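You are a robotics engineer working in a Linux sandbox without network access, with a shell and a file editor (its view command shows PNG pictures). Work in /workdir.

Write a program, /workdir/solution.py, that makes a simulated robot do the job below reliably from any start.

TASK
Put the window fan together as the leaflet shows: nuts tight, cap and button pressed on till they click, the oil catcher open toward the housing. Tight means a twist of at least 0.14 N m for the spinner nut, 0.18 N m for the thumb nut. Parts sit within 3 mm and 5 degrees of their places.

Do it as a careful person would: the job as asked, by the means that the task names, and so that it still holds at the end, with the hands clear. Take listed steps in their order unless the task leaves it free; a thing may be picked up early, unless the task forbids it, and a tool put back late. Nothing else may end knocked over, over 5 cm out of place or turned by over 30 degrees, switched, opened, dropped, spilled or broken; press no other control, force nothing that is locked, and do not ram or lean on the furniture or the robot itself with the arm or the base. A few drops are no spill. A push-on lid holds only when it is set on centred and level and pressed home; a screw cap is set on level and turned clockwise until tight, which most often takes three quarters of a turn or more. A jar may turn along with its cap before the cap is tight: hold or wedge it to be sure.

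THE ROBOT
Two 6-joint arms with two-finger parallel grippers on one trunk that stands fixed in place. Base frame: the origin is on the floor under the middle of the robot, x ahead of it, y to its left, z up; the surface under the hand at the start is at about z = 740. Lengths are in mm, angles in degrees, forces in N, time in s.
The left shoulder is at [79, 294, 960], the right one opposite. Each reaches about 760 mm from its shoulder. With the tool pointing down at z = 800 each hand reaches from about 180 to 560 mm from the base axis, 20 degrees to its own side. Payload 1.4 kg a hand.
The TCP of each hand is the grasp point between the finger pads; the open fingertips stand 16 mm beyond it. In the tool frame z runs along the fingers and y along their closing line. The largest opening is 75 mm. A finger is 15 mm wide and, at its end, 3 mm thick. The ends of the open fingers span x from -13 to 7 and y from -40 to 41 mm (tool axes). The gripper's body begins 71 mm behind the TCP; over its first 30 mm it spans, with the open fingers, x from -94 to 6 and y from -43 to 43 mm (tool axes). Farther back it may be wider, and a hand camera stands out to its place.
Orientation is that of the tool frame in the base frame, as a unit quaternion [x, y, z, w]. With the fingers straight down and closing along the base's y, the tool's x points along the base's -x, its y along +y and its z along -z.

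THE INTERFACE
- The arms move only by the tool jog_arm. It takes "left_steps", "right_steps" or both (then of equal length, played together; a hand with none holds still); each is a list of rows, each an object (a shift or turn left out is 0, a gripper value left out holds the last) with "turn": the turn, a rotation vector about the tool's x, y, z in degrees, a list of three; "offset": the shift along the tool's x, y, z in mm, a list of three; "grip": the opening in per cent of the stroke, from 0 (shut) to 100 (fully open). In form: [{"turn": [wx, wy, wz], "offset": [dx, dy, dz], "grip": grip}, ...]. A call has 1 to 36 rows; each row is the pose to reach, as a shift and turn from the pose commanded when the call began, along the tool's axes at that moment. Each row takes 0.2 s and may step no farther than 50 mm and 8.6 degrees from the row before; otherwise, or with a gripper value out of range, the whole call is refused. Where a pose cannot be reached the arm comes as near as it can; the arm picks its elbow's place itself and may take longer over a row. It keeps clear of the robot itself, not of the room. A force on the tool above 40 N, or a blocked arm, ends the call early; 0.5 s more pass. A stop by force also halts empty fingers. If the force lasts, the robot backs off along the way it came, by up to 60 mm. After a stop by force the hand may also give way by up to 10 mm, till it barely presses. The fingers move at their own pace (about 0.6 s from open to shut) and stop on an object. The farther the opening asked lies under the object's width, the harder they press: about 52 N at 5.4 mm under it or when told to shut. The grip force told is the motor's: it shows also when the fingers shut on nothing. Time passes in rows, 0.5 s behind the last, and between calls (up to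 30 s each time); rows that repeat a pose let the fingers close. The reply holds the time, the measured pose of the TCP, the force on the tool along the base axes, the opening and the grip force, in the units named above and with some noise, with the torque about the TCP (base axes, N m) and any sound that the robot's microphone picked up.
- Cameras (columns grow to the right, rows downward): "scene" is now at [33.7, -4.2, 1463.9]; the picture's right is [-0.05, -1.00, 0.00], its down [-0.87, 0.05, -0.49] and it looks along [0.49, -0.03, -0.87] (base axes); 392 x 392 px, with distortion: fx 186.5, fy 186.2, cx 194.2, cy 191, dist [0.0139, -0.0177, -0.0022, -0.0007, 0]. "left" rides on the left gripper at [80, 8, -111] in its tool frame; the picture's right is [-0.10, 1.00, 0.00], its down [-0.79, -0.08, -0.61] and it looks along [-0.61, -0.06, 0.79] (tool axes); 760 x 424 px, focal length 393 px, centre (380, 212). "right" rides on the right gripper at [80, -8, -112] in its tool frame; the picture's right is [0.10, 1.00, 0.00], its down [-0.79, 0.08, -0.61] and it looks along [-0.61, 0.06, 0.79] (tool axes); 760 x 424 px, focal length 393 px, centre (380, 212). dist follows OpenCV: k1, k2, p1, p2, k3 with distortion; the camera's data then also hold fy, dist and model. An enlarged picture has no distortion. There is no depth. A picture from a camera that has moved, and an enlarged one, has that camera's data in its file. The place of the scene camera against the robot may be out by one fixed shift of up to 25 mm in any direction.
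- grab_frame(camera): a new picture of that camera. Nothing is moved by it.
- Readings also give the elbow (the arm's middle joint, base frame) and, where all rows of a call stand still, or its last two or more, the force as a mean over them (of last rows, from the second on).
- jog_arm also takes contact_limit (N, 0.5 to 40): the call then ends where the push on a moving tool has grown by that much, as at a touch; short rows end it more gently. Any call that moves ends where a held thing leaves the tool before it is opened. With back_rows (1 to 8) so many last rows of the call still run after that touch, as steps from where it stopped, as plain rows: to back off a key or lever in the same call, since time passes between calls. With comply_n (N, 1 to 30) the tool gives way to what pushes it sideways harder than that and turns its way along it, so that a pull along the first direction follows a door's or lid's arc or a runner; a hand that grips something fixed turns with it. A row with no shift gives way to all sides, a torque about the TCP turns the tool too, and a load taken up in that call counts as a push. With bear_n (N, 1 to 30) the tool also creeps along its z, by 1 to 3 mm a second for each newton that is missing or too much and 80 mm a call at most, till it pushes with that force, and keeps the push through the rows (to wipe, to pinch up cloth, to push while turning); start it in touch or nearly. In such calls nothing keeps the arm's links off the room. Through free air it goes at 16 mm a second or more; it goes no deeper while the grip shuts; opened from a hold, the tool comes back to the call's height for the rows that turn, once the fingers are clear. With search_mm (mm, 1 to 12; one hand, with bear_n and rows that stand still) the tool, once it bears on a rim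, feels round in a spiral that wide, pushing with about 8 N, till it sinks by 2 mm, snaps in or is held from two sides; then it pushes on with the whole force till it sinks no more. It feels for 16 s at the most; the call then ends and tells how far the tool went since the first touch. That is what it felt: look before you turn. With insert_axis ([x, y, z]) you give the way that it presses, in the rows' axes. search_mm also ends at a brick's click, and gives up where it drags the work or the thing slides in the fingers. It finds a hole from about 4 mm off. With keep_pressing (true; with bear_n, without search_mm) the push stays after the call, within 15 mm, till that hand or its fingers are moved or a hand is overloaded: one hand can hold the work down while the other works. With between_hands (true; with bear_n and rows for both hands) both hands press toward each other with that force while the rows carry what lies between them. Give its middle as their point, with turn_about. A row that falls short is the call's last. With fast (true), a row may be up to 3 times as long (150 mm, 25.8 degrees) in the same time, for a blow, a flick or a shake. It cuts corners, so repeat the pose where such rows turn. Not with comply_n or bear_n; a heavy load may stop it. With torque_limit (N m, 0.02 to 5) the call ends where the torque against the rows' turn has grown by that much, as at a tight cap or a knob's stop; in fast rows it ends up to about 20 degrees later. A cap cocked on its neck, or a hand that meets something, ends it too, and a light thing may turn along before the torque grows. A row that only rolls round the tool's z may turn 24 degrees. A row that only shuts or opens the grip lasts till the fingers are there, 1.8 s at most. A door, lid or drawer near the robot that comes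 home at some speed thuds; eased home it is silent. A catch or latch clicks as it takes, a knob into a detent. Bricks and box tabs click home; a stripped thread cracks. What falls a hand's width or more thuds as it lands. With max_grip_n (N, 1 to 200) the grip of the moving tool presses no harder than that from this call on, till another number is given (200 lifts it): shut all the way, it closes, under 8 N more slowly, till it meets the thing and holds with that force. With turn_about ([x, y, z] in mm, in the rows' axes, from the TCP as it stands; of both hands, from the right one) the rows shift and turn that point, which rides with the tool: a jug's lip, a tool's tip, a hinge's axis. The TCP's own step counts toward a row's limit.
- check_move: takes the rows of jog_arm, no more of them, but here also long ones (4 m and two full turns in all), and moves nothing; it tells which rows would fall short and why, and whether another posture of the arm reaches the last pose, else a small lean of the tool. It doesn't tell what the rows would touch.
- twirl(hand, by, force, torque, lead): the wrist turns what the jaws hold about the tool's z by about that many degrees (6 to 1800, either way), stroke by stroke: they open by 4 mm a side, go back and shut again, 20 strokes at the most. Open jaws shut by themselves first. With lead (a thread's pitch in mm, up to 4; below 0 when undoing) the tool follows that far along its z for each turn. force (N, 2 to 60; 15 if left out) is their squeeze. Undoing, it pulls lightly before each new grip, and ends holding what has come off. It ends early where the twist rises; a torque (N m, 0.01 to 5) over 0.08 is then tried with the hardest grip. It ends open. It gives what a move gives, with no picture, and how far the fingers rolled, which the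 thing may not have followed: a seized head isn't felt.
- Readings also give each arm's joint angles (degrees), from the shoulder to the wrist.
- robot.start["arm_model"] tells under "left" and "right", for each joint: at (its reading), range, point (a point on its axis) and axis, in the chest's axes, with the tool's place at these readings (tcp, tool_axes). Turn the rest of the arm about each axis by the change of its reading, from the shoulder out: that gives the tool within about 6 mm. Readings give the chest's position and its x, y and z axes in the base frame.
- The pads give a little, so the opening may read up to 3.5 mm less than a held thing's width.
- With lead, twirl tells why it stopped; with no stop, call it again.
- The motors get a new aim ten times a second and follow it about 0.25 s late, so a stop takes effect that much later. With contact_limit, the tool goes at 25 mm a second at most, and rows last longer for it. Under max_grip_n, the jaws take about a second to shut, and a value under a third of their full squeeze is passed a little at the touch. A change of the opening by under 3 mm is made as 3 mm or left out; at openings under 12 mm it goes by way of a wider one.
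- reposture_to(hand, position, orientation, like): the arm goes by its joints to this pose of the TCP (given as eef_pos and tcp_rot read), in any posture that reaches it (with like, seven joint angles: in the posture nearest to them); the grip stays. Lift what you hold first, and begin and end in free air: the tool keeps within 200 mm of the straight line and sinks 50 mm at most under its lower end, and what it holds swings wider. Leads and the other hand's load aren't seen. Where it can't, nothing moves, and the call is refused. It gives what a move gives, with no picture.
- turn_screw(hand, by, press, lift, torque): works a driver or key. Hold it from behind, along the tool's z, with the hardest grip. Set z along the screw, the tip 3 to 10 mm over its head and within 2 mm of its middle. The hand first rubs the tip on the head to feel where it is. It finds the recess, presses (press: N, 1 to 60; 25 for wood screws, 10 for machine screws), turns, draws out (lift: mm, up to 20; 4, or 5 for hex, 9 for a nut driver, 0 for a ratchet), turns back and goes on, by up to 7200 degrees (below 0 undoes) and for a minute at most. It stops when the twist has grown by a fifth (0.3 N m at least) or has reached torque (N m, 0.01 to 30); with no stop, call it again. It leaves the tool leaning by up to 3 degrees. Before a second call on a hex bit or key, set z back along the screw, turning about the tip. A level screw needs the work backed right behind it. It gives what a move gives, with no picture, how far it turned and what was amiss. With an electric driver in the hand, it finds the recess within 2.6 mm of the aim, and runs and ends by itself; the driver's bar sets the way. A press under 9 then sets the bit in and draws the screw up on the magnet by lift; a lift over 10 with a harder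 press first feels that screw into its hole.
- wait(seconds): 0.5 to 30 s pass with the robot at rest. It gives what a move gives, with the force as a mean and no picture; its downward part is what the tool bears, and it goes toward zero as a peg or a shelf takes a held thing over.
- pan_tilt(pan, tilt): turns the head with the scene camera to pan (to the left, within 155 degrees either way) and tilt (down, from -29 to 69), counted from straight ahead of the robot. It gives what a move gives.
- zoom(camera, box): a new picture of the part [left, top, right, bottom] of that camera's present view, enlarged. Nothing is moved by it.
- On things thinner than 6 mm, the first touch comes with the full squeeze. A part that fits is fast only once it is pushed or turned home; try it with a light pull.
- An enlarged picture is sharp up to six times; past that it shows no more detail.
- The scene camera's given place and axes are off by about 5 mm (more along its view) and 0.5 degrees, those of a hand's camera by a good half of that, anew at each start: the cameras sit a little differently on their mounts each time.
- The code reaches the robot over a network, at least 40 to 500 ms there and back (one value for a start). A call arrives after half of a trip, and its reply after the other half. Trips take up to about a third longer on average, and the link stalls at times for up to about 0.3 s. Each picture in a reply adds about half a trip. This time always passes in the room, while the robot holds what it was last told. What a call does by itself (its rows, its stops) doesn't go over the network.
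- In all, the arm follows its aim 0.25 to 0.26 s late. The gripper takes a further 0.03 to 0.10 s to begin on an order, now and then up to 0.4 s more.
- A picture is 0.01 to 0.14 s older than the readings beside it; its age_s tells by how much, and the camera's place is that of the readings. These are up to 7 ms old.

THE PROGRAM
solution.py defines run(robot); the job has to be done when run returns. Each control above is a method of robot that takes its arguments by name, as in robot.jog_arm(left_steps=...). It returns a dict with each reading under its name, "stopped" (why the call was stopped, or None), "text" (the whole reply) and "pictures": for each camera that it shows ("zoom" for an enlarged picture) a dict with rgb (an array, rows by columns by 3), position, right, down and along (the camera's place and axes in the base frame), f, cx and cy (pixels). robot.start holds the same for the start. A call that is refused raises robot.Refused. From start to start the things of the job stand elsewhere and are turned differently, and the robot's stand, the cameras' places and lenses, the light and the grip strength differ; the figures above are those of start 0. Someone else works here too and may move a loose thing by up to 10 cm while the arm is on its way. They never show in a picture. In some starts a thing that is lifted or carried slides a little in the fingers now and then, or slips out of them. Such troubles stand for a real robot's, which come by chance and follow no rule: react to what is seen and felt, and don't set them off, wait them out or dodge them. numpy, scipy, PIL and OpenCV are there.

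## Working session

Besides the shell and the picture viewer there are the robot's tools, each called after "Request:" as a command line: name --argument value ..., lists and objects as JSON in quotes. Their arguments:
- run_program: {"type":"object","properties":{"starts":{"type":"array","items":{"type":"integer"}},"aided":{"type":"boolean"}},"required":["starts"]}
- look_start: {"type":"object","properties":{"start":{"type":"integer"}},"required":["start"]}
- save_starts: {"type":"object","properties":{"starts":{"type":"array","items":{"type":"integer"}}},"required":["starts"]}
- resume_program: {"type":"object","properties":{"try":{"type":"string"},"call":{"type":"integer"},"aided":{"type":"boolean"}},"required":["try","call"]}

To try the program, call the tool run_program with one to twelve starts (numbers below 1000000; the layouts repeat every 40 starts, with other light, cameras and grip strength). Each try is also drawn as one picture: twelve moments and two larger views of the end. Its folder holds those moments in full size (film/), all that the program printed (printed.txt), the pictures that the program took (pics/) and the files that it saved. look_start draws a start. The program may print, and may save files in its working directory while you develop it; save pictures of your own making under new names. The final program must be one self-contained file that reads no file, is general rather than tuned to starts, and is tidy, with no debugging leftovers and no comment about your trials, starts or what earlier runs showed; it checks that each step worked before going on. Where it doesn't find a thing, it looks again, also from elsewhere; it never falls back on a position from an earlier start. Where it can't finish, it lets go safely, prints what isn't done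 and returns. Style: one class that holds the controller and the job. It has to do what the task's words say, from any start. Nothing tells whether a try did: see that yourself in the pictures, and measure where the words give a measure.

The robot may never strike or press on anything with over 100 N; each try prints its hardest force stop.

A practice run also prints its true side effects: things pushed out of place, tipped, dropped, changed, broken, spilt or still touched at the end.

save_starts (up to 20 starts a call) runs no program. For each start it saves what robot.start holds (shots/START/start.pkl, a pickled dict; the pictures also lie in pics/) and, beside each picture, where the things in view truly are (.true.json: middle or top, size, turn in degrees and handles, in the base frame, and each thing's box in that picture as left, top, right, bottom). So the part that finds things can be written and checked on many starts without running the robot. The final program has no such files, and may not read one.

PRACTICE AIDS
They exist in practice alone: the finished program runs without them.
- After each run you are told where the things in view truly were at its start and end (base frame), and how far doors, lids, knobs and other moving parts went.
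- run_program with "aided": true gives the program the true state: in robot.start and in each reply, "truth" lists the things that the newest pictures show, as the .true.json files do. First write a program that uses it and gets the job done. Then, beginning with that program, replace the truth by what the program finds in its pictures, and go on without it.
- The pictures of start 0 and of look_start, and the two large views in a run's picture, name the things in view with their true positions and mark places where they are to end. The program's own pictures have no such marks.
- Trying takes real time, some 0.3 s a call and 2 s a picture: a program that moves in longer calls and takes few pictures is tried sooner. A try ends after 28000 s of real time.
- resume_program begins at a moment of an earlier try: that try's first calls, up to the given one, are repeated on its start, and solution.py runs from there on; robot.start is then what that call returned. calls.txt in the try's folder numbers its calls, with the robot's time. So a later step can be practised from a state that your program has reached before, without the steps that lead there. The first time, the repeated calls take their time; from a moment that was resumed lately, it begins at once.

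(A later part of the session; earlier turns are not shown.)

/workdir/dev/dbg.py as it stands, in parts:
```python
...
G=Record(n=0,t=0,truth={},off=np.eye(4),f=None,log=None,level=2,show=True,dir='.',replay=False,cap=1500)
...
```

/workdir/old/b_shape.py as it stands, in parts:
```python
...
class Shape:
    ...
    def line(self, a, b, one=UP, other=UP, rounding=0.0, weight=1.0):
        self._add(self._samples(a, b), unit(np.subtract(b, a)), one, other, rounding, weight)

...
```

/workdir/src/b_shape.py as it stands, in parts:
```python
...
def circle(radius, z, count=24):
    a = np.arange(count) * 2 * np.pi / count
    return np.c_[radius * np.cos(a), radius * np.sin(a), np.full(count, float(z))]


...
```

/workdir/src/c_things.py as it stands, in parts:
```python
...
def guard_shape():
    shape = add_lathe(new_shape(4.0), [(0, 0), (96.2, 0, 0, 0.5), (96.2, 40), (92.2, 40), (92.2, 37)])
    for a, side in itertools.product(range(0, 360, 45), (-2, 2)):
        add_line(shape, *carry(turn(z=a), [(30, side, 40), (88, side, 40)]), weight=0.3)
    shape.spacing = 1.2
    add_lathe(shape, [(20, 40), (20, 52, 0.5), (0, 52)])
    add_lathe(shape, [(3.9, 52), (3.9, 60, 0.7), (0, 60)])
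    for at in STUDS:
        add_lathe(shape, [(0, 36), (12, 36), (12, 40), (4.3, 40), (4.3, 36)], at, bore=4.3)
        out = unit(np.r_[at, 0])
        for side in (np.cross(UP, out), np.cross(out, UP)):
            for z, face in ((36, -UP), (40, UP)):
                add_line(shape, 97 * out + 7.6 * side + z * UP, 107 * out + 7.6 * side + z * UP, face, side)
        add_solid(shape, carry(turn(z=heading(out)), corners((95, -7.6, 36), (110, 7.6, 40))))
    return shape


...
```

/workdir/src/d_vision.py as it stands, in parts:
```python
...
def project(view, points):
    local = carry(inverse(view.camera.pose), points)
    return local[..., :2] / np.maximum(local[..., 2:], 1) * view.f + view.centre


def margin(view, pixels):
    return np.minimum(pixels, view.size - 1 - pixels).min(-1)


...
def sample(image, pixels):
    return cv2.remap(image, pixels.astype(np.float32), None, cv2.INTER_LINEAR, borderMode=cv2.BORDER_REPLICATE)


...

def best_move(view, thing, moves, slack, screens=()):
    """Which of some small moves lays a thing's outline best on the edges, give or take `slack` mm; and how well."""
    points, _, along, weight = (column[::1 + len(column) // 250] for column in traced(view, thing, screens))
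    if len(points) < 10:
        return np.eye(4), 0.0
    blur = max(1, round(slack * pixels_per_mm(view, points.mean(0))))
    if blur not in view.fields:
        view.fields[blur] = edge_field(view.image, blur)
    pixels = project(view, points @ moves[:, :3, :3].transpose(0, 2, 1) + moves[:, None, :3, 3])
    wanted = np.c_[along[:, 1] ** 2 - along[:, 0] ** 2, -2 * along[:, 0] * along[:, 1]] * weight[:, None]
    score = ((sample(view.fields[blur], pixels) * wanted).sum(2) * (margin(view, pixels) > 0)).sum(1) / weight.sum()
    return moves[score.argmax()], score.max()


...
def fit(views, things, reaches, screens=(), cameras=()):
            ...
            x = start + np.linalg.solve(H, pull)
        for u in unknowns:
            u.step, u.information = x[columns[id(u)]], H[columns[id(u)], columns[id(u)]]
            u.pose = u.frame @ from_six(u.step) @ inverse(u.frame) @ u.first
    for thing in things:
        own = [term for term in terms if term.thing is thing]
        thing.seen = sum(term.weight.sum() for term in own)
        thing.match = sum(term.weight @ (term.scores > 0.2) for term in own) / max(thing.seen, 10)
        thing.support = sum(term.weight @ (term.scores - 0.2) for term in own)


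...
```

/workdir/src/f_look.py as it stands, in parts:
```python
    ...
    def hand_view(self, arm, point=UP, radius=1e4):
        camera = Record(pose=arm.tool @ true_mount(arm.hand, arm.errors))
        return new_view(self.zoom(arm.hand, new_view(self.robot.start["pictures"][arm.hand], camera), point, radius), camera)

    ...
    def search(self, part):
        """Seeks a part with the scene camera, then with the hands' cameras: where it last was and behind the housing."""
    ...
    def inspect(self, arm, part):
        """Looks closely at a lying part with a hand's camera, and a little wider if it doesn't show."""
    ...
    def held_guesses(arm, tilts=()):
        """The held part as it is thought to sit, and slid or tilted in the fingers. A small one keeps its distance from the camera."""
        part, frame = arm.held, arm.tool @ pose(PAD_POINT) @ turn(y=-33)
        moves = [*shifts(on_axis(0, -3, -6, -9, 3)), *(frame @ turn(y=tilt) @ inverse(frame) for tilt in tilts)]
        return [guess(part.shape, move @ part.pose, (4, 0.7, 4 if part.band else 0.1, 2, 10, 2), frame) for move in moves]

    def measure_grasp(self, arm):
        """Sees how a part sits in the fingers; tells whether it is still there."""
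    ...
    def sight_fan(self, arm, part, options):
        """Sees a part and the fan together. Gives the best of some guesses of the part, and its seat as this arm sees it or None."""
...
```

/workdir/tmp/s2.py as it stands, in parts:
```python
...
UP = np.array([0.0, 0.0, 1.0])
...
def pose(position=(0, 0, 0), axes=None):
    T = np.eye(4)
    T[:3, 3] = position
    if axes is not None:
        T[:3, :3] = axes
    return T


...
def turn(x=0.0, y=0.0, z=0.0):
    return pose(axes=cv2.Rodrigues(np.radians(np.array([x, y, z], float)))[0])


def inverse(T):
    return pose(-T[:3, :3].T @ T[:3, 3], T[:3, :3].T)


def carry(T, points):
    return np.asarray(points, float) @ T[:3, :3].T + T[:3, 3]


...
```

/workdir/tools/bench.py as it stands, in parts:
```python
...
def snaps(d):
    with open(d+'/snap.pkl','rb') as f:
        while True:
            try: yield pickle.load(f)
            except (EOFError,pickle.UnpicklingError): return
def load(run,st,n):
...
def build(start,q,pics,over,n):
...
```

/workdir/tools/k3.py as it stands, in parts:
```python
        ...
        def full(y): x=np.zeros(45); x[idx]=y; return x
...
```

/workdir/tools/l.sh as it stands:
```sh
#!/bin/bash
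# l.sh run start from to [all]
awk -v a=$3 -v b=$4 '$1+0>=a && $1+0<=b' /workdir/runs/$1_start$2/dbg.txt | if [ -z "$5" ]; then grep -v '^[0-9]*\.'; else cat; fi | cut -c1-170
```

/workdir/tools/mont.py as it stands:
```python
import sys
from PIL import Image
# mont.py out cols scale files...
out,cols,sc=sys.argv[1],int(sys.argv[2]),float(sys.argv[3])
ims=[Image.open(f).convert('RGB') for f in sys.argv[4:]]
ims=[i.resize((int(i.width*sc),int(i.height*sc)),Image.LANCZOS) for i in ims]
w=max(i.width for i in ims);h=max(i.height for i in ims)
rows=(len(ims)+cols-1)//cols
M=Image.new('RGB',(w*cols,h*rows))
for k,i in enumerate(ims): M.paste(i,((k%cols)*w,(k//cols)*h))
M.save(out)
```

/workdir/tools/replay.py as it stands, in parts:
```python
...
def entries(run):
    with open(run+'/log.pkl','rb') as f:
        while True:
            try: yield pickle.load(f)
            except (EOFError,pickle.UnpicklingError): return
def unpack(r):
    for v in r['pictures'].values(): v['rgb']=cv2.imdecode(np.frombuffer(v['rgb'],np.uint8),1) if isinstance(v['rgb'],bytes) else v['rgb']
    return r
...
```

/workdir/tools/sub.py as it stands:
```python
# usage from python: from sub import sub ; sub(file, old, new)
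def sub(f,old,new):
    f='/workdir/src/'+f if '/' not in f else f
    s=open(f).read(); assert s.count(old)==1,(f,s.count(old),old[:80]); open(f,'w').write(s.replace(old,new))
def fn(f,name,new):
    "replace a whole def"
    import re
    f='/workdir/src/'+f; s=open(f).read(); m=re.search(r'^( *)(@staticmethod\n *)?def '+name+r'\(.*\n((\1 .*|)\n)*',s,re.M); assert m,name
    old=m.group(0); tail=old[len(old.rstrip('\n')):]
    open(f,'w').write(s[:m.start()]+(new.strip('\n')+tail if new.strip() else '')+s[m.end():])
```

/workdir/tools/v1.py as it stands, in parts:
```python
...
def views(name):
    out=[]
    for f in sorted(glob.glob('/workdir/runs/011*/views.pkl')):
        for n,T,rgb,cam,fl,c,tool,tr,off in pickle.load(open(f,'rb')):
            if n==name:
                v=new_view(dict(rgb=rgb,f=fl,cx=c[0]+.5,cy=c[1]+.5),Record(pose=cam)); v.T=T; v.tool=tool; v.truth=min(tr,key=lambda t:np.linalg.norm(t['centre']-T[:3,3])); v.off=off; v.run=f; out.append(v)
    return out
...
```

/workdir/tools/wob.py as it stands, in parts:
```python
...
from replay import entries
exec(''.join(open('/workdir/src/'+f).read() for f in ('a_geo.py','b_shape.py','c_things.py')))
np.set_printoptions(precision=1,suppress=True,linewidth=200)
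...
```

View /workdir/tmp/m.png

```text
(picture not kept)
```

```bash
cd /workdir; tools/l.sh 019 26 616 820 | grep -v "lower" | cut -c1-130 | head -60; cd runs/019_start26; python3 ../../tools/mont.py ../../tmp/m.png 2 0.8 o0502_inspect.jpg o0508_held.jpg o0512_seat0.jpg o0577_seat0.jpg
```

```text
625 push right [592.49 -499.64 740. ] [-0.76 0.65 0. ] 50 5.08 [-22. 76. 38. 40. -4. -3.] [-16.37 35.36 -7.77]
640 board [-45.78 16.18 -4.17]
649 watch 0.88 [456.8 -59.6 804.5] tilt 0 dir 44 yaw -80.3
649 plan fan guard 8.76 direct 8.76 pick 4.77 place 1.92 True
649   way right [0. 0. 50.] 40 [-6. 68. 46. 32. 13. 18.] [20. 45. 74. 49. -39. -61.]
653 inspect fan guard 0.78 [ 667.6 -394.1 778.3] tilt 1 dir -1 yaw 163.0
658  gripped 38.20 [-1. 0.7 0.8 -0. -0.1 0.1]
660 held fan guard 0.68 [-0.07 0.42 1.34 0.18 -0.35 -0.06] 38.20
661 watch 0.88 [456.8 -59.6 804.5] tilt 0 dir 44 yaw -80.3
664  seat using 0.00 0 [0. -0. 0. 0.] part 0.75 [-0.3 0.2 1. 0.2 0.2 0. ]
666  seat using 0.00 0 [0. -0. 0. 0.] part 0.75 [-0. 0. 0. -0. -0. 0.]
675   jiggle 15.29 [-2.1 1.5 15.3 0.3 0.7 -0. ] 
677  seat using 0.00 0 [0. -0. 0. 0.] part 0.73 [0.1 -0. 0.1 -0. 1.5 0.1]
683   jiggle 15.91 [-0.6 1.9 15.9 0.7 0.3 0.1] 
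685  seat using 0.00 0 [0. -0. 0. 0.] part 0.75 [0.1 0. -0.2 -0.1 1.4 0.1]
690   jiggle 16.22 [-2. 1.2 16.2 0.3 0.7 -0.2] 
693  seat using 0.00 0 [0. -0. 0. 0.] part 0.73 [0. 0. 0. -0. 1.3 0.1]
702   jiggle 15.51 [-1.8 1.5 15.5 0.3 0.7 -0. ] 
705  seat using 0.00 0 [0. -0. 0. 0.] part 0.66 [0.5 -0. -0.1 -0.1 1. 0.2]
712   jiggle 17.15 [0.1 0.9 17.2 0.3 0.1 -0. ] 
715   jiggle 17.95 [-1.9 4.5 18. 1. 0.4 -0.2] 
717  seat using 0.00 0 [0. -0. 0. 0.] part 0.63 [-0.2 0. 0.1 0.1 0.5 0. ]
726   jiggle 15.77 [-0.5 -1.3 15.8 -0.1 0.5 -0.2] 
728   jiggle 16.38 [-2. 1.2 16.4 0.5 0.5 0. ] 
731  seat using 0.00 0 [0. -0. 0. 0.] part 0.71 [-0.5 -0.1 0. 0.1 1.3 0.4]
739   jiggle 20.29 [-0.7 1.9 20.3 0.3 0.4 -0.1] 
741  seat using 0.00 0 [0. -0. 0. 0.] part 0.70 [-0. -0. 0. -0.2 0. -0. ]
748   jiggle 17.44 [-2. 2.2 17.4 0.4 -0.1 0. ] 
748 TROUBLE it doesn't go on
758 plan fan guard 10.16 direct 10.16 pick 5.27 place 1.92 True
758   way right [0. 0. 50.] 50 [-6. 67. 48. 27. 13. 19.] [17. 43. 81. 40. -49. -61.]
762 MISS fan guard 0.56
763 inspect fan guard 0.67 [ 684. -369.4 788.1] tilt 11 dir -28 yaw 164.1
763 plan fan guard 11.13 direct 11.13 pick 5.49 place 1.92 True
763   way right [0. 0. 50.] 55 [-4. 71. 41. 30. 14. 20.] [15. 42. 84. 35. -54. -60.]
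766 inspect fan guard 0.71 [ 682.1 -374.5 786.9] tilt 13 dir -24 yaw 165.3
773  gripped 0.00 [-4.9 -3.2 -0.1 0.5 -1.8 0.6]
773 TROUBLE the fingers missed it
786 watch 0.86 [456.8 -59.6 804.5] tilt 0 dir 44 yaw -80.3
786 plan fan guard 9.05 direct 9.05 pick 4.87 place 1.92 True
786   way right [0. 0. 50.] 40 [-5. 70. 41. 35. 13. 18.] [20. 45. 74. 49. -39. -61.]
790 inspect fan guard 0.84 [ 671.8 -382.1 778.6] tilt 1 dir 72 yaw 164.5
795  gripped 38.40 [-1.2 0.9 1.4 -0.1 -0.4 0. ]
797 held fan guard 0.76 [0.15 0.1 -0.22 -0.05 -0.01 0.01] 38.40
798 watch 0.88 [456.8 -59.6 804.5] tilt 0 dir 44 yaw -80.3
801  seat using 0.00 0 [-0. 0. 0. 0.] part 0.82 [-0. 0. 0. -0.1 -0. -0. ]
804  seat using 0.00 0 [-0. 0. 0. 0.] part 0.81 [0. -0. -0. 0. 0. 0.]
818  seat using 0.89 27 [-0.3 0.6 1.6 0.3] part 0.77 [-0.1 0.2 -1.8 0.1 0.4 0.1]
818  gap [0.2 0.6 -2.9] 0.28 
818 DONE fan guard  t 1432.40
818 plan thumb nut 12.04 direct 12.04 pick 1.15 place 6.29 True
818   way right [0. 0. 11.] 40 [-23. 30. 126. 6. -36. -53.] [29. 59. 49. 39. -20. -21.]
```

View /workdir/tmp/m.png

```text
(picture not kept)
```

```bash
cd /workdir; cat > tools/tries.py <<'E'
# tries.py GLOB : per part, number of aims per placement
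import sys,glob,re,collections
names='spacer ring wheel washer spinner guard nut1 nut2 cap catcher button'.split(); out=collections.defaultdict(list)
for f in sorted(glob.glob(f'/workdir/runs/{sys.argv[1]}/dbg.txt')):
    k=0; n=0; tilt=None; last=''
    for l in open(f):
        w=l.split()
        if len(w)<2: continue
        if w[1]=='way': tilt=re.search(r'\] (-?\d+) \[',l)[1]
        if w[1]=='lower' and last=='seat': n+=1
        if w[1] in('seat','lower'): last=w[1]
        if w[1]=='DONE': out[names[k]].append((n,tilt,f.split('/')[3].replace('_start',':'))); k+=1; n=0
for k,v in out.items():
    print(k,dict(sorted(collections.Counter(x[0] for x in v).items())),[x for x in v if x[0]>2])
print(sorted((int(t),n) for n,t,_ in out['guard']))
E
python3 tools/tries.py '01[789]*'; cd runs/019_start26; python3 ../../tools/mont.py ../../tmp/m.png 2 0.9 o0653_inspect.jpg o0666_seat0.jpg o0790_inspect.jpg o0804_seat0.jpg
```

```text
spacer {1: 29, 2: 2} []
ring {1: 29, 2: 1, 7: 1} [(7, '45', '018:14')]
wheel {1: 28, 2: 3} []
washer {1: 26, 2: 2, 3: 2, 7: 1} [(3, '55', '018:15'), (3, '50', '019:25'), (7, '55', '019:28')]
spinner {1: 28, 2: 2, 3: 1} [(3, '25', '018:42')]
guard {1: 29, 3: 1, 17: 1} [(3, '40', '019:22'), (17, '40', '019:26')]
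nut1 {1: 27, 2: 3, 3: 1} [(3, '25', '019:27')]
nut2 {1: 28, 2: 2} []
cap {1: 26, 2: 3, 4: 1} [(4, '-35', '018:42')]
catcher {1: 27, 2: 3} []
button {1: 24, 2: 2, 4: 2, 9: 1} [(4, '0', '017:7'), (9, '0', '018:12'), (4, '0', '019:25')]
[(-15, 1), (-10, 1), (-10, 1), (15, 1), (20, 1), (25, 1), (25, 1), (25, 1), (25, 1), (25, 1), (25, 1), (30, 1), (30, 1), (30, 1), (30, 1), (30, 1), (30, 1), (35, 1), (35, 1), (35, 1), (35, 1), (35, 1), (40, 1), (40, 1), (40, 3), (40, 17), (45, 1), (45, 1), (45, 1), (45, 1), (50, 1)]
```

View /workdir/tmp/m.png

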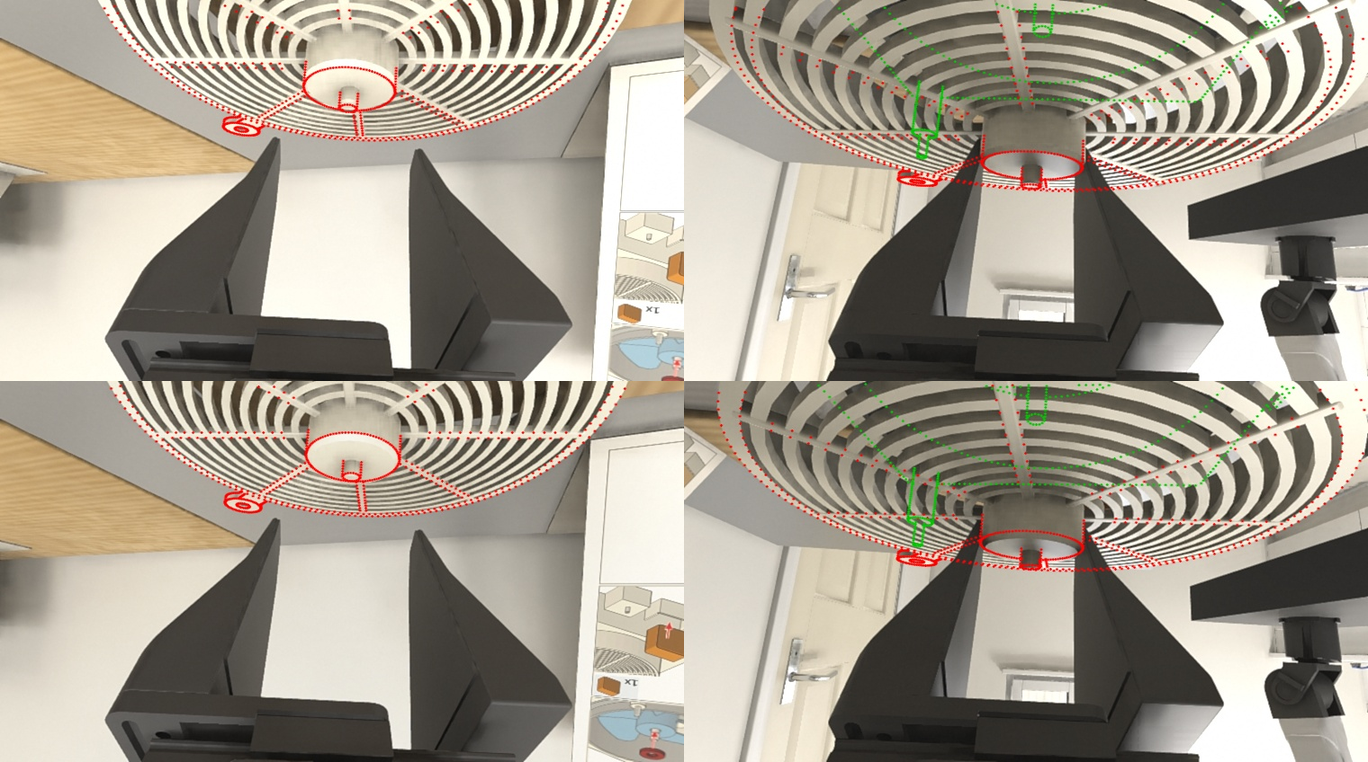

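```bash
cd /workdir; cat src/b_shape.py | sed -n 1,115p; cd tools; python3 - <<'E'
from bench import *
G.show=False
# top-down-ish views of the guard: inspect pictures with small tilt
import re
ims=[]
for run,st in (('018',42),('019',22),('019',28),('019',20)):
    for l in open(f'/workdir/runs/{run}_start{st}/dbg.txt'):
        if ' inspect fan guard' in l:
            n=int(l.split()[0]); s=load(run,st,n); p=s.P['guard']; s.inspect(s.arm,p); v=s.hand_view(s.arm)
            xs=np.arange(-110,110,0.33); P=np.dstack([*np.meshgrid(xs,xs),np.full((len(xs),)*2,40)])
            print(carry(inverse(p.pose),v.camera.pose[:3,3]))
            ims.append(sample(v.rgb,project(v,carry(p.pose,P)))); break
cv2.imwrite('../tmp/m.png',np.vstack([np.hstack(ims[:2]),np.hstack(ims[2:])])[...,::-1])
E
```

```text
# ---------------------------------------------------------------- shapes


def hull(points, grow=0.0):
    """The half-spaces of the convex hull of some points."""
    planes = np.unique(ConvexHull(np.asarray(points, float)).equations.round(4), axis=0)
    planes[:, 3] -= grow
    return planes


def circle(radius, z, count=24):
    a = np.arange(count) * 2 * np.pi / count
    return np.c_[radius * np.cos(a), radius * np.sin(a), np.full(count, float(z))]


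def corners(low, high):
    return grid(*zip(low, high))


def samples(a, b, spacing):
    count = max(1, int(np.linalg.norm(np.subtract(b, a)) / spacing + 0.37))
    return np.add(a, np.outer((np.arange(count) + 0.5) / count, np.subtract(b, a)))


def new_shape(spacing=4.0):
    """A rigid thing: samples of its edges, and the convex solids that it is made of.

    A row of `edges` holds a point, its tangent, the normals of its two faces, its rounding and its weight.
    A row of `limbs` holds a point on an axis along z, and the radius and the normal's slope there.
    """
    return Record(spacing=spacing, edges=np.zeros((0, 14)), limbs=np.zeros((0, 5)), solids=[])


def add_solid(shape, points, hollow=None, shrink=0.4):
    """A convex body, perhaps with a convex hollow. It is kept a little small, not to hide its own edges."""
    points = np.asarray(points, float)
    middle = (points.min(0) + points.max(0)) / 2
    shape.solids.append(Record(points=points, planes=hull(points, -shrink), middle=middle,
                               hollow=None if hollow is None else hull(hollow, shrink),
                               radius=np.linalg.norm(points - middle, axis=1).max()))
    return shape


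def add_edge(shape, points, tangent, one, other, rounding, weight):
    tangent, one, other = (np.broadcast_to(v, points.shape) for v in (tangent, one, other))
    core = points - rounding * (one + other) / (1 + (one * other).sum(1, keepdims=True))
    shape.edges = np.r_[shape.edges, np.c_[core, tangent, one, other, np.tile((rounding, weight), (len(points), 1))]]


def add_line(shape, a, b, one=UP, other=UP, rounding=0.0, weight=1.0):
    add_edge(shape, samples(a, b, shape.spacing), unit(np.subtract(b, a)), one, other, rounding, weight)


def add_box(shape, low, high, rounding=0.0, recess=None, foot=1.0):
    """A box; `recess` is the low and high corner of a hollow in its top, `foot` the weight of its lowest edges."""
    bounds, axes = np.array([low, high], float), np.eye(3)
    for along, i, j in itertools.product(range(3), (0, 1), (0, 1)):
        u, v = (along + 1) % 3, (along + 2) % 3
        ends = bounds + np.outer((rounding, -rounding), axes[along])
        ends[:, u], ends[:, v] = bounds[i, u], bounds[j, v]
        add_line(shape, *ends, axes[u] * (2 * i - 1), axes[v] * (2 * j - 1), rounding, foot if ends[1, 2] == low[2] else 1.0)
    for along, i in itertools.product((0, 1), (0, 1)) if recess else ():
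        ends = np.array(recess, float)
        ends[:, 1 - along], ends[:, 2] = ends[i, 1 - along], high[2]
        add_line(shape, *ends, UP, axes[1 - along] * (1 - 2 * i))
    return add_solid(shape, corners(low, high), recess and corners(*recess), 0.3 + 0.3 * rounding)


def add_lathe(shape, profile, at=(0.0, 0.0), bore=None, solid=True):
    """A round body. The profile runs from its foot outward, up and inward: (radius, z[, rounding[, weight]])."""
    at = np.r_[at, 0.0]
    rows = np.array([tuple(p) + (0.0, 1.0)[len(p) - 2:] for p in profile])
    runs = unit(np.diff(rows[:, :2], axis=0))
    normals = np.c_[runs[:, 1], -runs[:, 0]]
    for (radius, z, rounding, weight), one, other in zip(rows[1:-1], normals, normals[1:]):
        out = circle(1.0, 0.0, max(12, int(2 * np.pi * radius / shape.spacing)))
        add_edge(shape, at + radius * out + z * UP, np.cross(UP, out), one[0] * out + one[1] * UP,
                 other[0] * out + other[1] * UP, rounding, weight)
    for a, b, run, normal in zip(rows, rows[1:], runs, normals):
        if normal[0] > 0.5:
            for radius, z in samples(a[:2] + a[2] * run, b[:2] - b[2] * run, shape.spacing):
                shape.limbs = np.r_[shape.limbs, [[at[0], at[1], z, radius, normal[1] / normal[0]]]]
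    if solid:
        body = np.concatenate([at + circle(r - 0.3 * k, z, 32) for r, z, k, _ in rows])
        hollow = bore and at + np.r_[circle(bore * 1.005, -50, 32), circle(bore * 1.005, 200, 32)]
        add_solid(shape, body, hollow, 0.3 + 0.2 * rows[:, 2].max())
    return shape


def ray_span(planes, eye, rays):
    """From where to where, in parts of their length, rays run inside some half-spaces."""
    slope = rays @ planes[:, :3].T
    t = -(planes[:, :3] @ eye + planes[:, 3]) / np.where(np.abs(slope) < 1e-9, 1e-9, slope)
    return np.where(slope <= -1e-9, t, 0).max(1).clip(0, 1), np.where(slope > -1e-9, t, 1).min(1).clip(0, 1)


def hidden(shape, eye, points):
    """Which points the shape hides from the eye."""
    rays = points - eye
    ways, found = unit(rays), np.zeros(len(points), bool)
    for solid in shape.solids:
        sight = solid.middle - eye
        near = ~found & (sight @ sight - (ways @ sight) ** 2 < solid.radius ** 2)
        if near.any():
            first, last = ray_span(solid.planes, eye, rays[near])
            hit = first < last
            if solid.hollow is not None:
                a, b = ray_span(solid.hollow, eye, rays[near])
                hit &= (a > first) | (b < last)
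            found[near] = hit
    return found


def outline(shape, eye):
    """What shows from the eye: points, their tangents and their weights."""
440.   options 0/157:174,0.85 0/157:174,0.85 0/157:174,0.85
440.   free 174.23 174.02 [0. 0. -0. 0. 0. 0.]
440 inspect fan guard 0.85 [ 633.3 -362.4 780.3] tilt 0 dir 157 yaw 132.5 | err [ 4.7 -4.1 0.3] tilt 0 yaw 132.0
[ 22.05 135.82 140.37]
365.   options 0/71:164,0.84 0/71:163,0.84 0/70:164,0.84
365.   free 163.53 163.56 [0. -0. -0. 0. -0. 0.]
365 inspect fan guard 0.84 [ 706.2 -441. 778.3] tilt 0 dir 71 yaw 82.5
[ 16.09 132.6  126.13]
467.   options 0/102:163,0.86 0/103:163,0.86 0/103:163,0.86
467.   free 163.45 163.52 [0. 0. -0. -0. -0. 0.]
467 inspect fan guard 0.86 [ 662.3 -368.8 779.2] tilt 0 dir 102 yaw 90.4
[-10.31 135.5  144.85]
434.   options 0/72:155,0.88 1/37:110,0.84 1/37:110,0.84
434.   free 154.88 155.08 [0. 0. -0. 0. -0. -0.]
434 inspect fan guard 0.88 [ 611.3 -262.3 779.3] tilt 0 dir 72 yaw 89.7
[-47.   116.23 163.9 ][ WARN:0@3.409] global loadsave.cpp:1063 imwrite_ Unsupported depth image for selected encoder is fallbacked to CV_8U.
```

View /workdir/tmp/m.png

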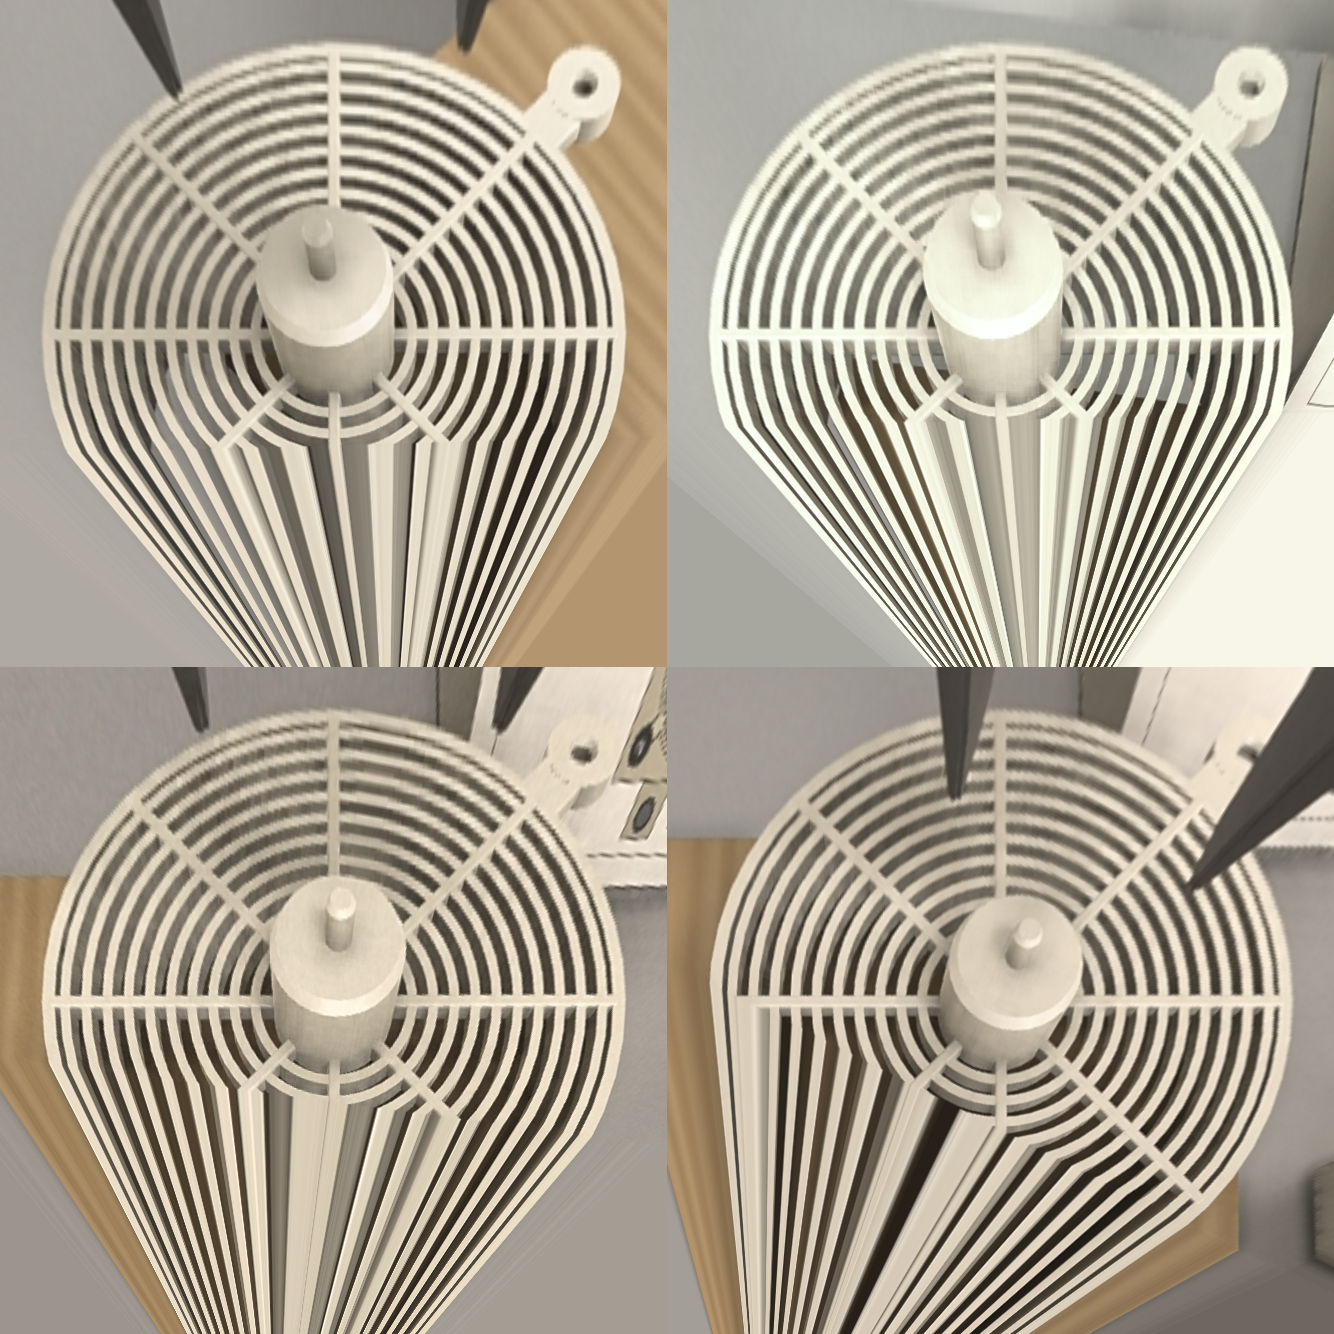

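```bash
cd /workdir/tools; python3 - <<'E'
from bench import *
import io
G.show=False; G.f=io.StringIO()
rs=np.arange(21,98,0.1); prof=[]
for run,st in (('018',42),('019',22),('019',28),('019',20)):
    for l in open(f'/workdir/runs/{run}_start{st}/dbg.txt'):
        if ' inspect fan guard' in l:
            n=int(l.split()[0]); s=load(run,st,n); p=s.P['guard']; s.inspect(s.arm,p); v=s.hand_view(s.arm)
            a=np.radians(np.r_[np.arange(188,200),np.arange(340,352)]); P=np.dstack([np.outer(np.cos(a),rs),np.outer(np.sin(a),rs),np.full((len(a),len(rs)),40)])
            prof.append(sample(v.image,project(v,carry(p.pose,P)))[...,0].mean(0)); break
q=np.mean(prof,0); d=np.gradient(q)
from scipy.signal import find_peaks
print(rs[find_peaks(d,0.35*d.max(),distance=20)[0]]); print(rs[find_peaks(-d,0.35*d.max(),distance=20)[0]])
E
cat t_held.py t_insp.py
```

```text
[24.3 31.2 38.2 45.1 52.1 59.1 66.1 73.1 80.  87.  92. ]
[27.6 34.5 41.5 48.5 55.4 62.4 69.4 76.4 83.4 90.2 96.2]
# offline: measure_grasp on logged picks; error against truth at the seat, along / across the sight
from bench import *
import re,io
run=sys.argv[1]; out={}; G.f=io.StringIO(); G.show=False; t0=time.time()
for st in sys.argv[2:]:
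    d=f'/workdir/runs/{run}_start{st}'; S=list(snaps(d)); L=open(d+'/dbg.txt').read().split('\n'); pick=None
    for l in L:
        m=re.match(r'(\d+)\.? +(\w+)',l)
        if not m: continue
        n,w=int(m[1]),m[2]
        if w=='gripped': pick=[n]
        if pick and w=='held' and len(pick)==1: pick.append(n)
        if pick and w=='seat': last=n
        if pick and w=='lower' and len(pick)==2:
            q2=[q for q in S if q['n']<=last][-1]; k=[bool(a['held']) for a in q2['arms']].index(True); a=q2['arms'][k]
            s=load(run,st,pick[1]); arm=s.arms[k]; part=arm.held; ok=s.measure_grasp(arm); g1=arm.grasp
            s=load(run,st,last-(not part.band)); arm=s.arms[k]; part=arm.held; arm.grasp=g1; part.pose=arm.tool@g1
            f,seat=s.sight_fan(arm,part,s.held_guesses(arm)); g2=inverse(arm.tool)@f.pose
            h=q2['truth']['window fan housing'][0]; H=pose((*h['centre'][:2],745))@turn(z=h['yaw'])@shift(y=21)
            cs=[carry(inverse(a['tool'])@q2['housing']@inverse(H),np.array(t['centre'])) for t in q2['truth'][part.name]]; c=min(cs,key=np.linalg.norm)
            sight=unit(c-(80,0,-112)); e=[(carry(g,part.middle)-c)@sight for g in(g1,g2)]; x=np.linalg.norm(np.cross(carry(g2,part.middle)-c,sight))
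            out.setdefault(part.name,[]).append(f"{st}:{e[0]:+.0f}{'' if ok else '!'}/{e[1]:+.0f}x{x:.0f}"+(f"m{f.match:.2f}" if f.match<.75 else '')+('NOSEAT' if seat is None else '')); pick=None
for k,v in out.items(): print(k,*v)
print(time.time()-t0)
# offline regression of inspect on the cache: python3 t_insp.py [glob] [part]
from bench import *
import re,io
G.show=False; rows=[]; t0=time.time()
for f in sorted(glob.glob(f'/workdir/tmp/cache/insp_{sys.argv[1] if sys.argv[1:] else "*"}.pkl')):
    start,out=pickle.load(open(f,'rb')); start=unpack(start)
    for n,c in out.items():
        if sys.argv[2:] and not re.search(sys.argv[2],c['name']): continue
        s=build(start,c['q'],[unpack(p) for p in c['pics']],c['over'],n); G.f=io.StringIO()
        hand=[k for k in SIDE if k+'_steps' in str(c['pics'][0].get('text',''))]
        p0=list(unpack(c['pics'][0])['pictures'].values())[0]['position']; arm=min(s.arms,key=lambda a:np.linalg.norm(a.tool[:3,3]-p0))
        part=s.parts[c['done']] if s.parts[c['done']].name==c['name'] else min((p for p in s.parts if p.name==c['name']),key=lambda p:np.linalg.norm(p.pose[:3,3]-arm.tool[:3,3]))
        t=time.time()
        try: s.inspect(arm,part); ok=True
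        except RuntimeError: ok=False
        L=G.f.getvalue().strip().split('\n'); tag=f"{f.split('insp_')[1][:-4]}:{n}"
        e=np.array(re.search(r'err \[(.*?)\]',L[-1])[1].split(),float) if ok and 'err' in L[-1] else np.zeros(3)
        tl=[int(x) for x in re.findall(r'tilt (\d+)',L[-1])] if ok else [0,0]
        m=float(re.search(r' (\d\.\d\d)',L[-1])[1])
        rows.append((part.name,m,time.time()-t))
        if not ok or np.linalg.norm(e)>5 or m<0.8 or (part.turns!=4 and len(tl)>1 and (abs(tl[0]-tl[1])>5 or tl[1]>20)) or sys.argv[3:]: print(tag,'OK' if ok else 'FAIL',' // '.join(l.split(' ',1)[1].strip() for l in L[-3:])[:230],flush=True)
for nm in dict.fromkeys(r[0] for r in rows): x=np.array([r[1:] for r in rows if r[0]==nm]); print(nm,len(x),x.mean(0),x.min(0))
```

```bash
cd /workdir; python3 - <<'E'
import sys; sys.path.insert(0,'/workdir/tools')
from sub import *
sub('b_shape.py','''slope there.
    """''','''slope there.
    A grille has `bars`: points on its light bars, and as many in the gaps beside them.
    """''')
sub('b_shape.py',"solids=[])","solids=[], bars=None)")
sub('c_things.py','''    shape.spacing = 1.2
''','''    shape.bars = np.concatenate([carry(turn(z=7.5), circle(r - gap, 40)) for gap in (0, 3.5) for r in np.linspace(25.9, 88.6, 10)])
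    shape.spacing = 1.2
''')
sub('d_vision.py','''def best_move(''','''def stripiness(view, shape, poses):
    """How clearly the bars of a grille stand out from its gaps, for some poses of it: from about 0 to 1."""
    if shape.bars is None:
        return np.zeros(len(poses))
    bars, gaps = np.split(project(view, shape.bars @ poses[:, :3, :3].transpose(0, 2, 1) + poses[:, None, :3, 3]), 2, 1)
    contrast, inside = (sample(view.image, bars) - sample(view.image, gaps))[..., 0], margin(view, bars) > 0
    return (np.tanh(contrast / 15) * inside).sum(1) / (inside.sum(1) + 20)


def best_move(''')
sub('d_vision.py','''    return moves[score.argmax()], score.max()''','''    score += stripiness(view, thing.shape, moves @ thing.pose)
    return moves[score.argmax()], score.max()''')
sub('d_vision.py',"(term.scores - 0.2) for term in own)","(term.scores - 0.2) for term in own) + 200 * stripiness(views[0], thing.shape, thing.pose[None])[0]")
E
cat > tools/mkguard.py <<'E'
# cache of logged guard moments
from bench import *
import re,os
for d in sorted(glob.glob(f'/workdir/runs/{sys.argv[1]}')):
    want={}; done=0
    for l in open(d+'/dbg.txt'):
        m=re.match(r'(\d+) +(inspect|held|seat) ',l)
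        if ' DONE ' in l: done+=1
        if m and done==5: want[int(m[1])]=m[2]
    S=list(snaps(d)); out={n:dict(q=[x for x in S if x['n']<=n][-1],kind=v,pics=[]) for n,v in want.items()}; over=None
    for k,(name,kw,r) in enumerate(entries(d)):
        if k==0: start=r
        elif name=='grab_frame' and kw['camera']=='scene': over=r
        if k in out: out[k]['pics'].append(r); out[k]['over']=over
    pickle.dump((start,out),open(f'/workdir/tmp/cache/guard_{os.path.basename(d)}.pkl','wb'))
E
cat > tools/t_guard.py <<'E'
import bench
from bench import *
import io
G.show=False; G.f=io.StringIO(); S=stripiness; Z=lambda v,s,p: np.zeros(len(p))
for f in sorted(glob.glob(f'/workdir/tmp/cache/guard_{sys.argv[1]}.pkl')):
    start,out=pickle.load(open(f,'rb')); start=unpack(start); line=[]
    for n,c in out.items():
        res=[]
        for fn in (Z,S):
            bench.stripiness=fn; s=build(start,c['q'],[unpack(p) for p in c['pics']],c['over'],n); part=s.parts[5]
            p0=list(unpack(c['pics'][0])['pictures'].values())[0]['position']; arm=min(s.arms,key=lambda a:np.linalg.norm(a.tool[:3,3]-p0))
            try:
                if c['kind']=='inspect': s.inspect(arm,part); T=part.pose
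                elif c['kind']=='held': s.measure_grasp(arm); T=part.pose
                elif arm.held: T=s.sight_fan(arm,part,s.held_guesses(arm))[0].pose
                else: continue
            except RuntimeError: T=np.eye(4)
            res.append((S(s.hand_view(arm),part.shape,T[None])[0],carry(T,40*UP)))
        if res:
            d=np.linalg.norm(res[0][1]-res[1][1]); line.append(f"{c['kind'][0]}{100*res[0][0]:.0f}"+(f">{100*res[1][0]:.0f}({n}:{d:.1f})" if d>0.7 else ''))
    print(f.split('guard_')[1][:-4],*line,flush=True)
E
cd tools; (python3 mkguard.py '018*' & python3 mkguard.py '019*' & wait); (OMP_NUM_THREADS=1 python3 t_guard.py '018*' > ../tmp/a.txt & OMP_NUM_THREADS=1 python3 t_guard.py '019*' > ../tmp/b.txt & wait); cat ../tmp/a.txt ../tmp/b.txt
```

```text
018_start12 i78 h67 s68 s68
018_start14 i78 h70 s69 s70
018_start15 i73 h63 s63 s63
018_start16 i78 h66 s64 s64
018_start18 i75 h68 s71 s71
018_start19 i81 h72 s70 s70
018_start41 i80 h69 s69 s69
018_start42 i79 h70 s68 s69
018_start47 i78 h71 s70 s71
018_start48 i73 h66 s67 s67
018_start50 i76 h64 s68 s68
018_start53 i77 h67 s68 s69
019_start20 i80 h70 s70 s70
019_start21 i75 h67 s68 s68
019_start22 i73 h65 s66 s66 s66 s66
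019_start23 i79 h69 s70 s71
019_start24 i77 h71 s70 s71
019_start25 i72 h25 s44 s37
019_start26 i10>73(502:5.0) h-5>36(508:12.4) s15 s-3>9(515:2.1) s11 s21 s19 s20 s12 s8 s13 i12 h13>66(660:5.3) s15 s15 s12 s10 s8 s16 s7 s-8 s-8>4(741:1.2) i6>0(763:1087.0) i-2>13(766:2.0) i75>19(790:4.2) h66 s70 s69
019_start27 i75 h65 s65 s66
019_start28 i78 h68 s68 s68
019_start29 i81 h71 s70 s70
```

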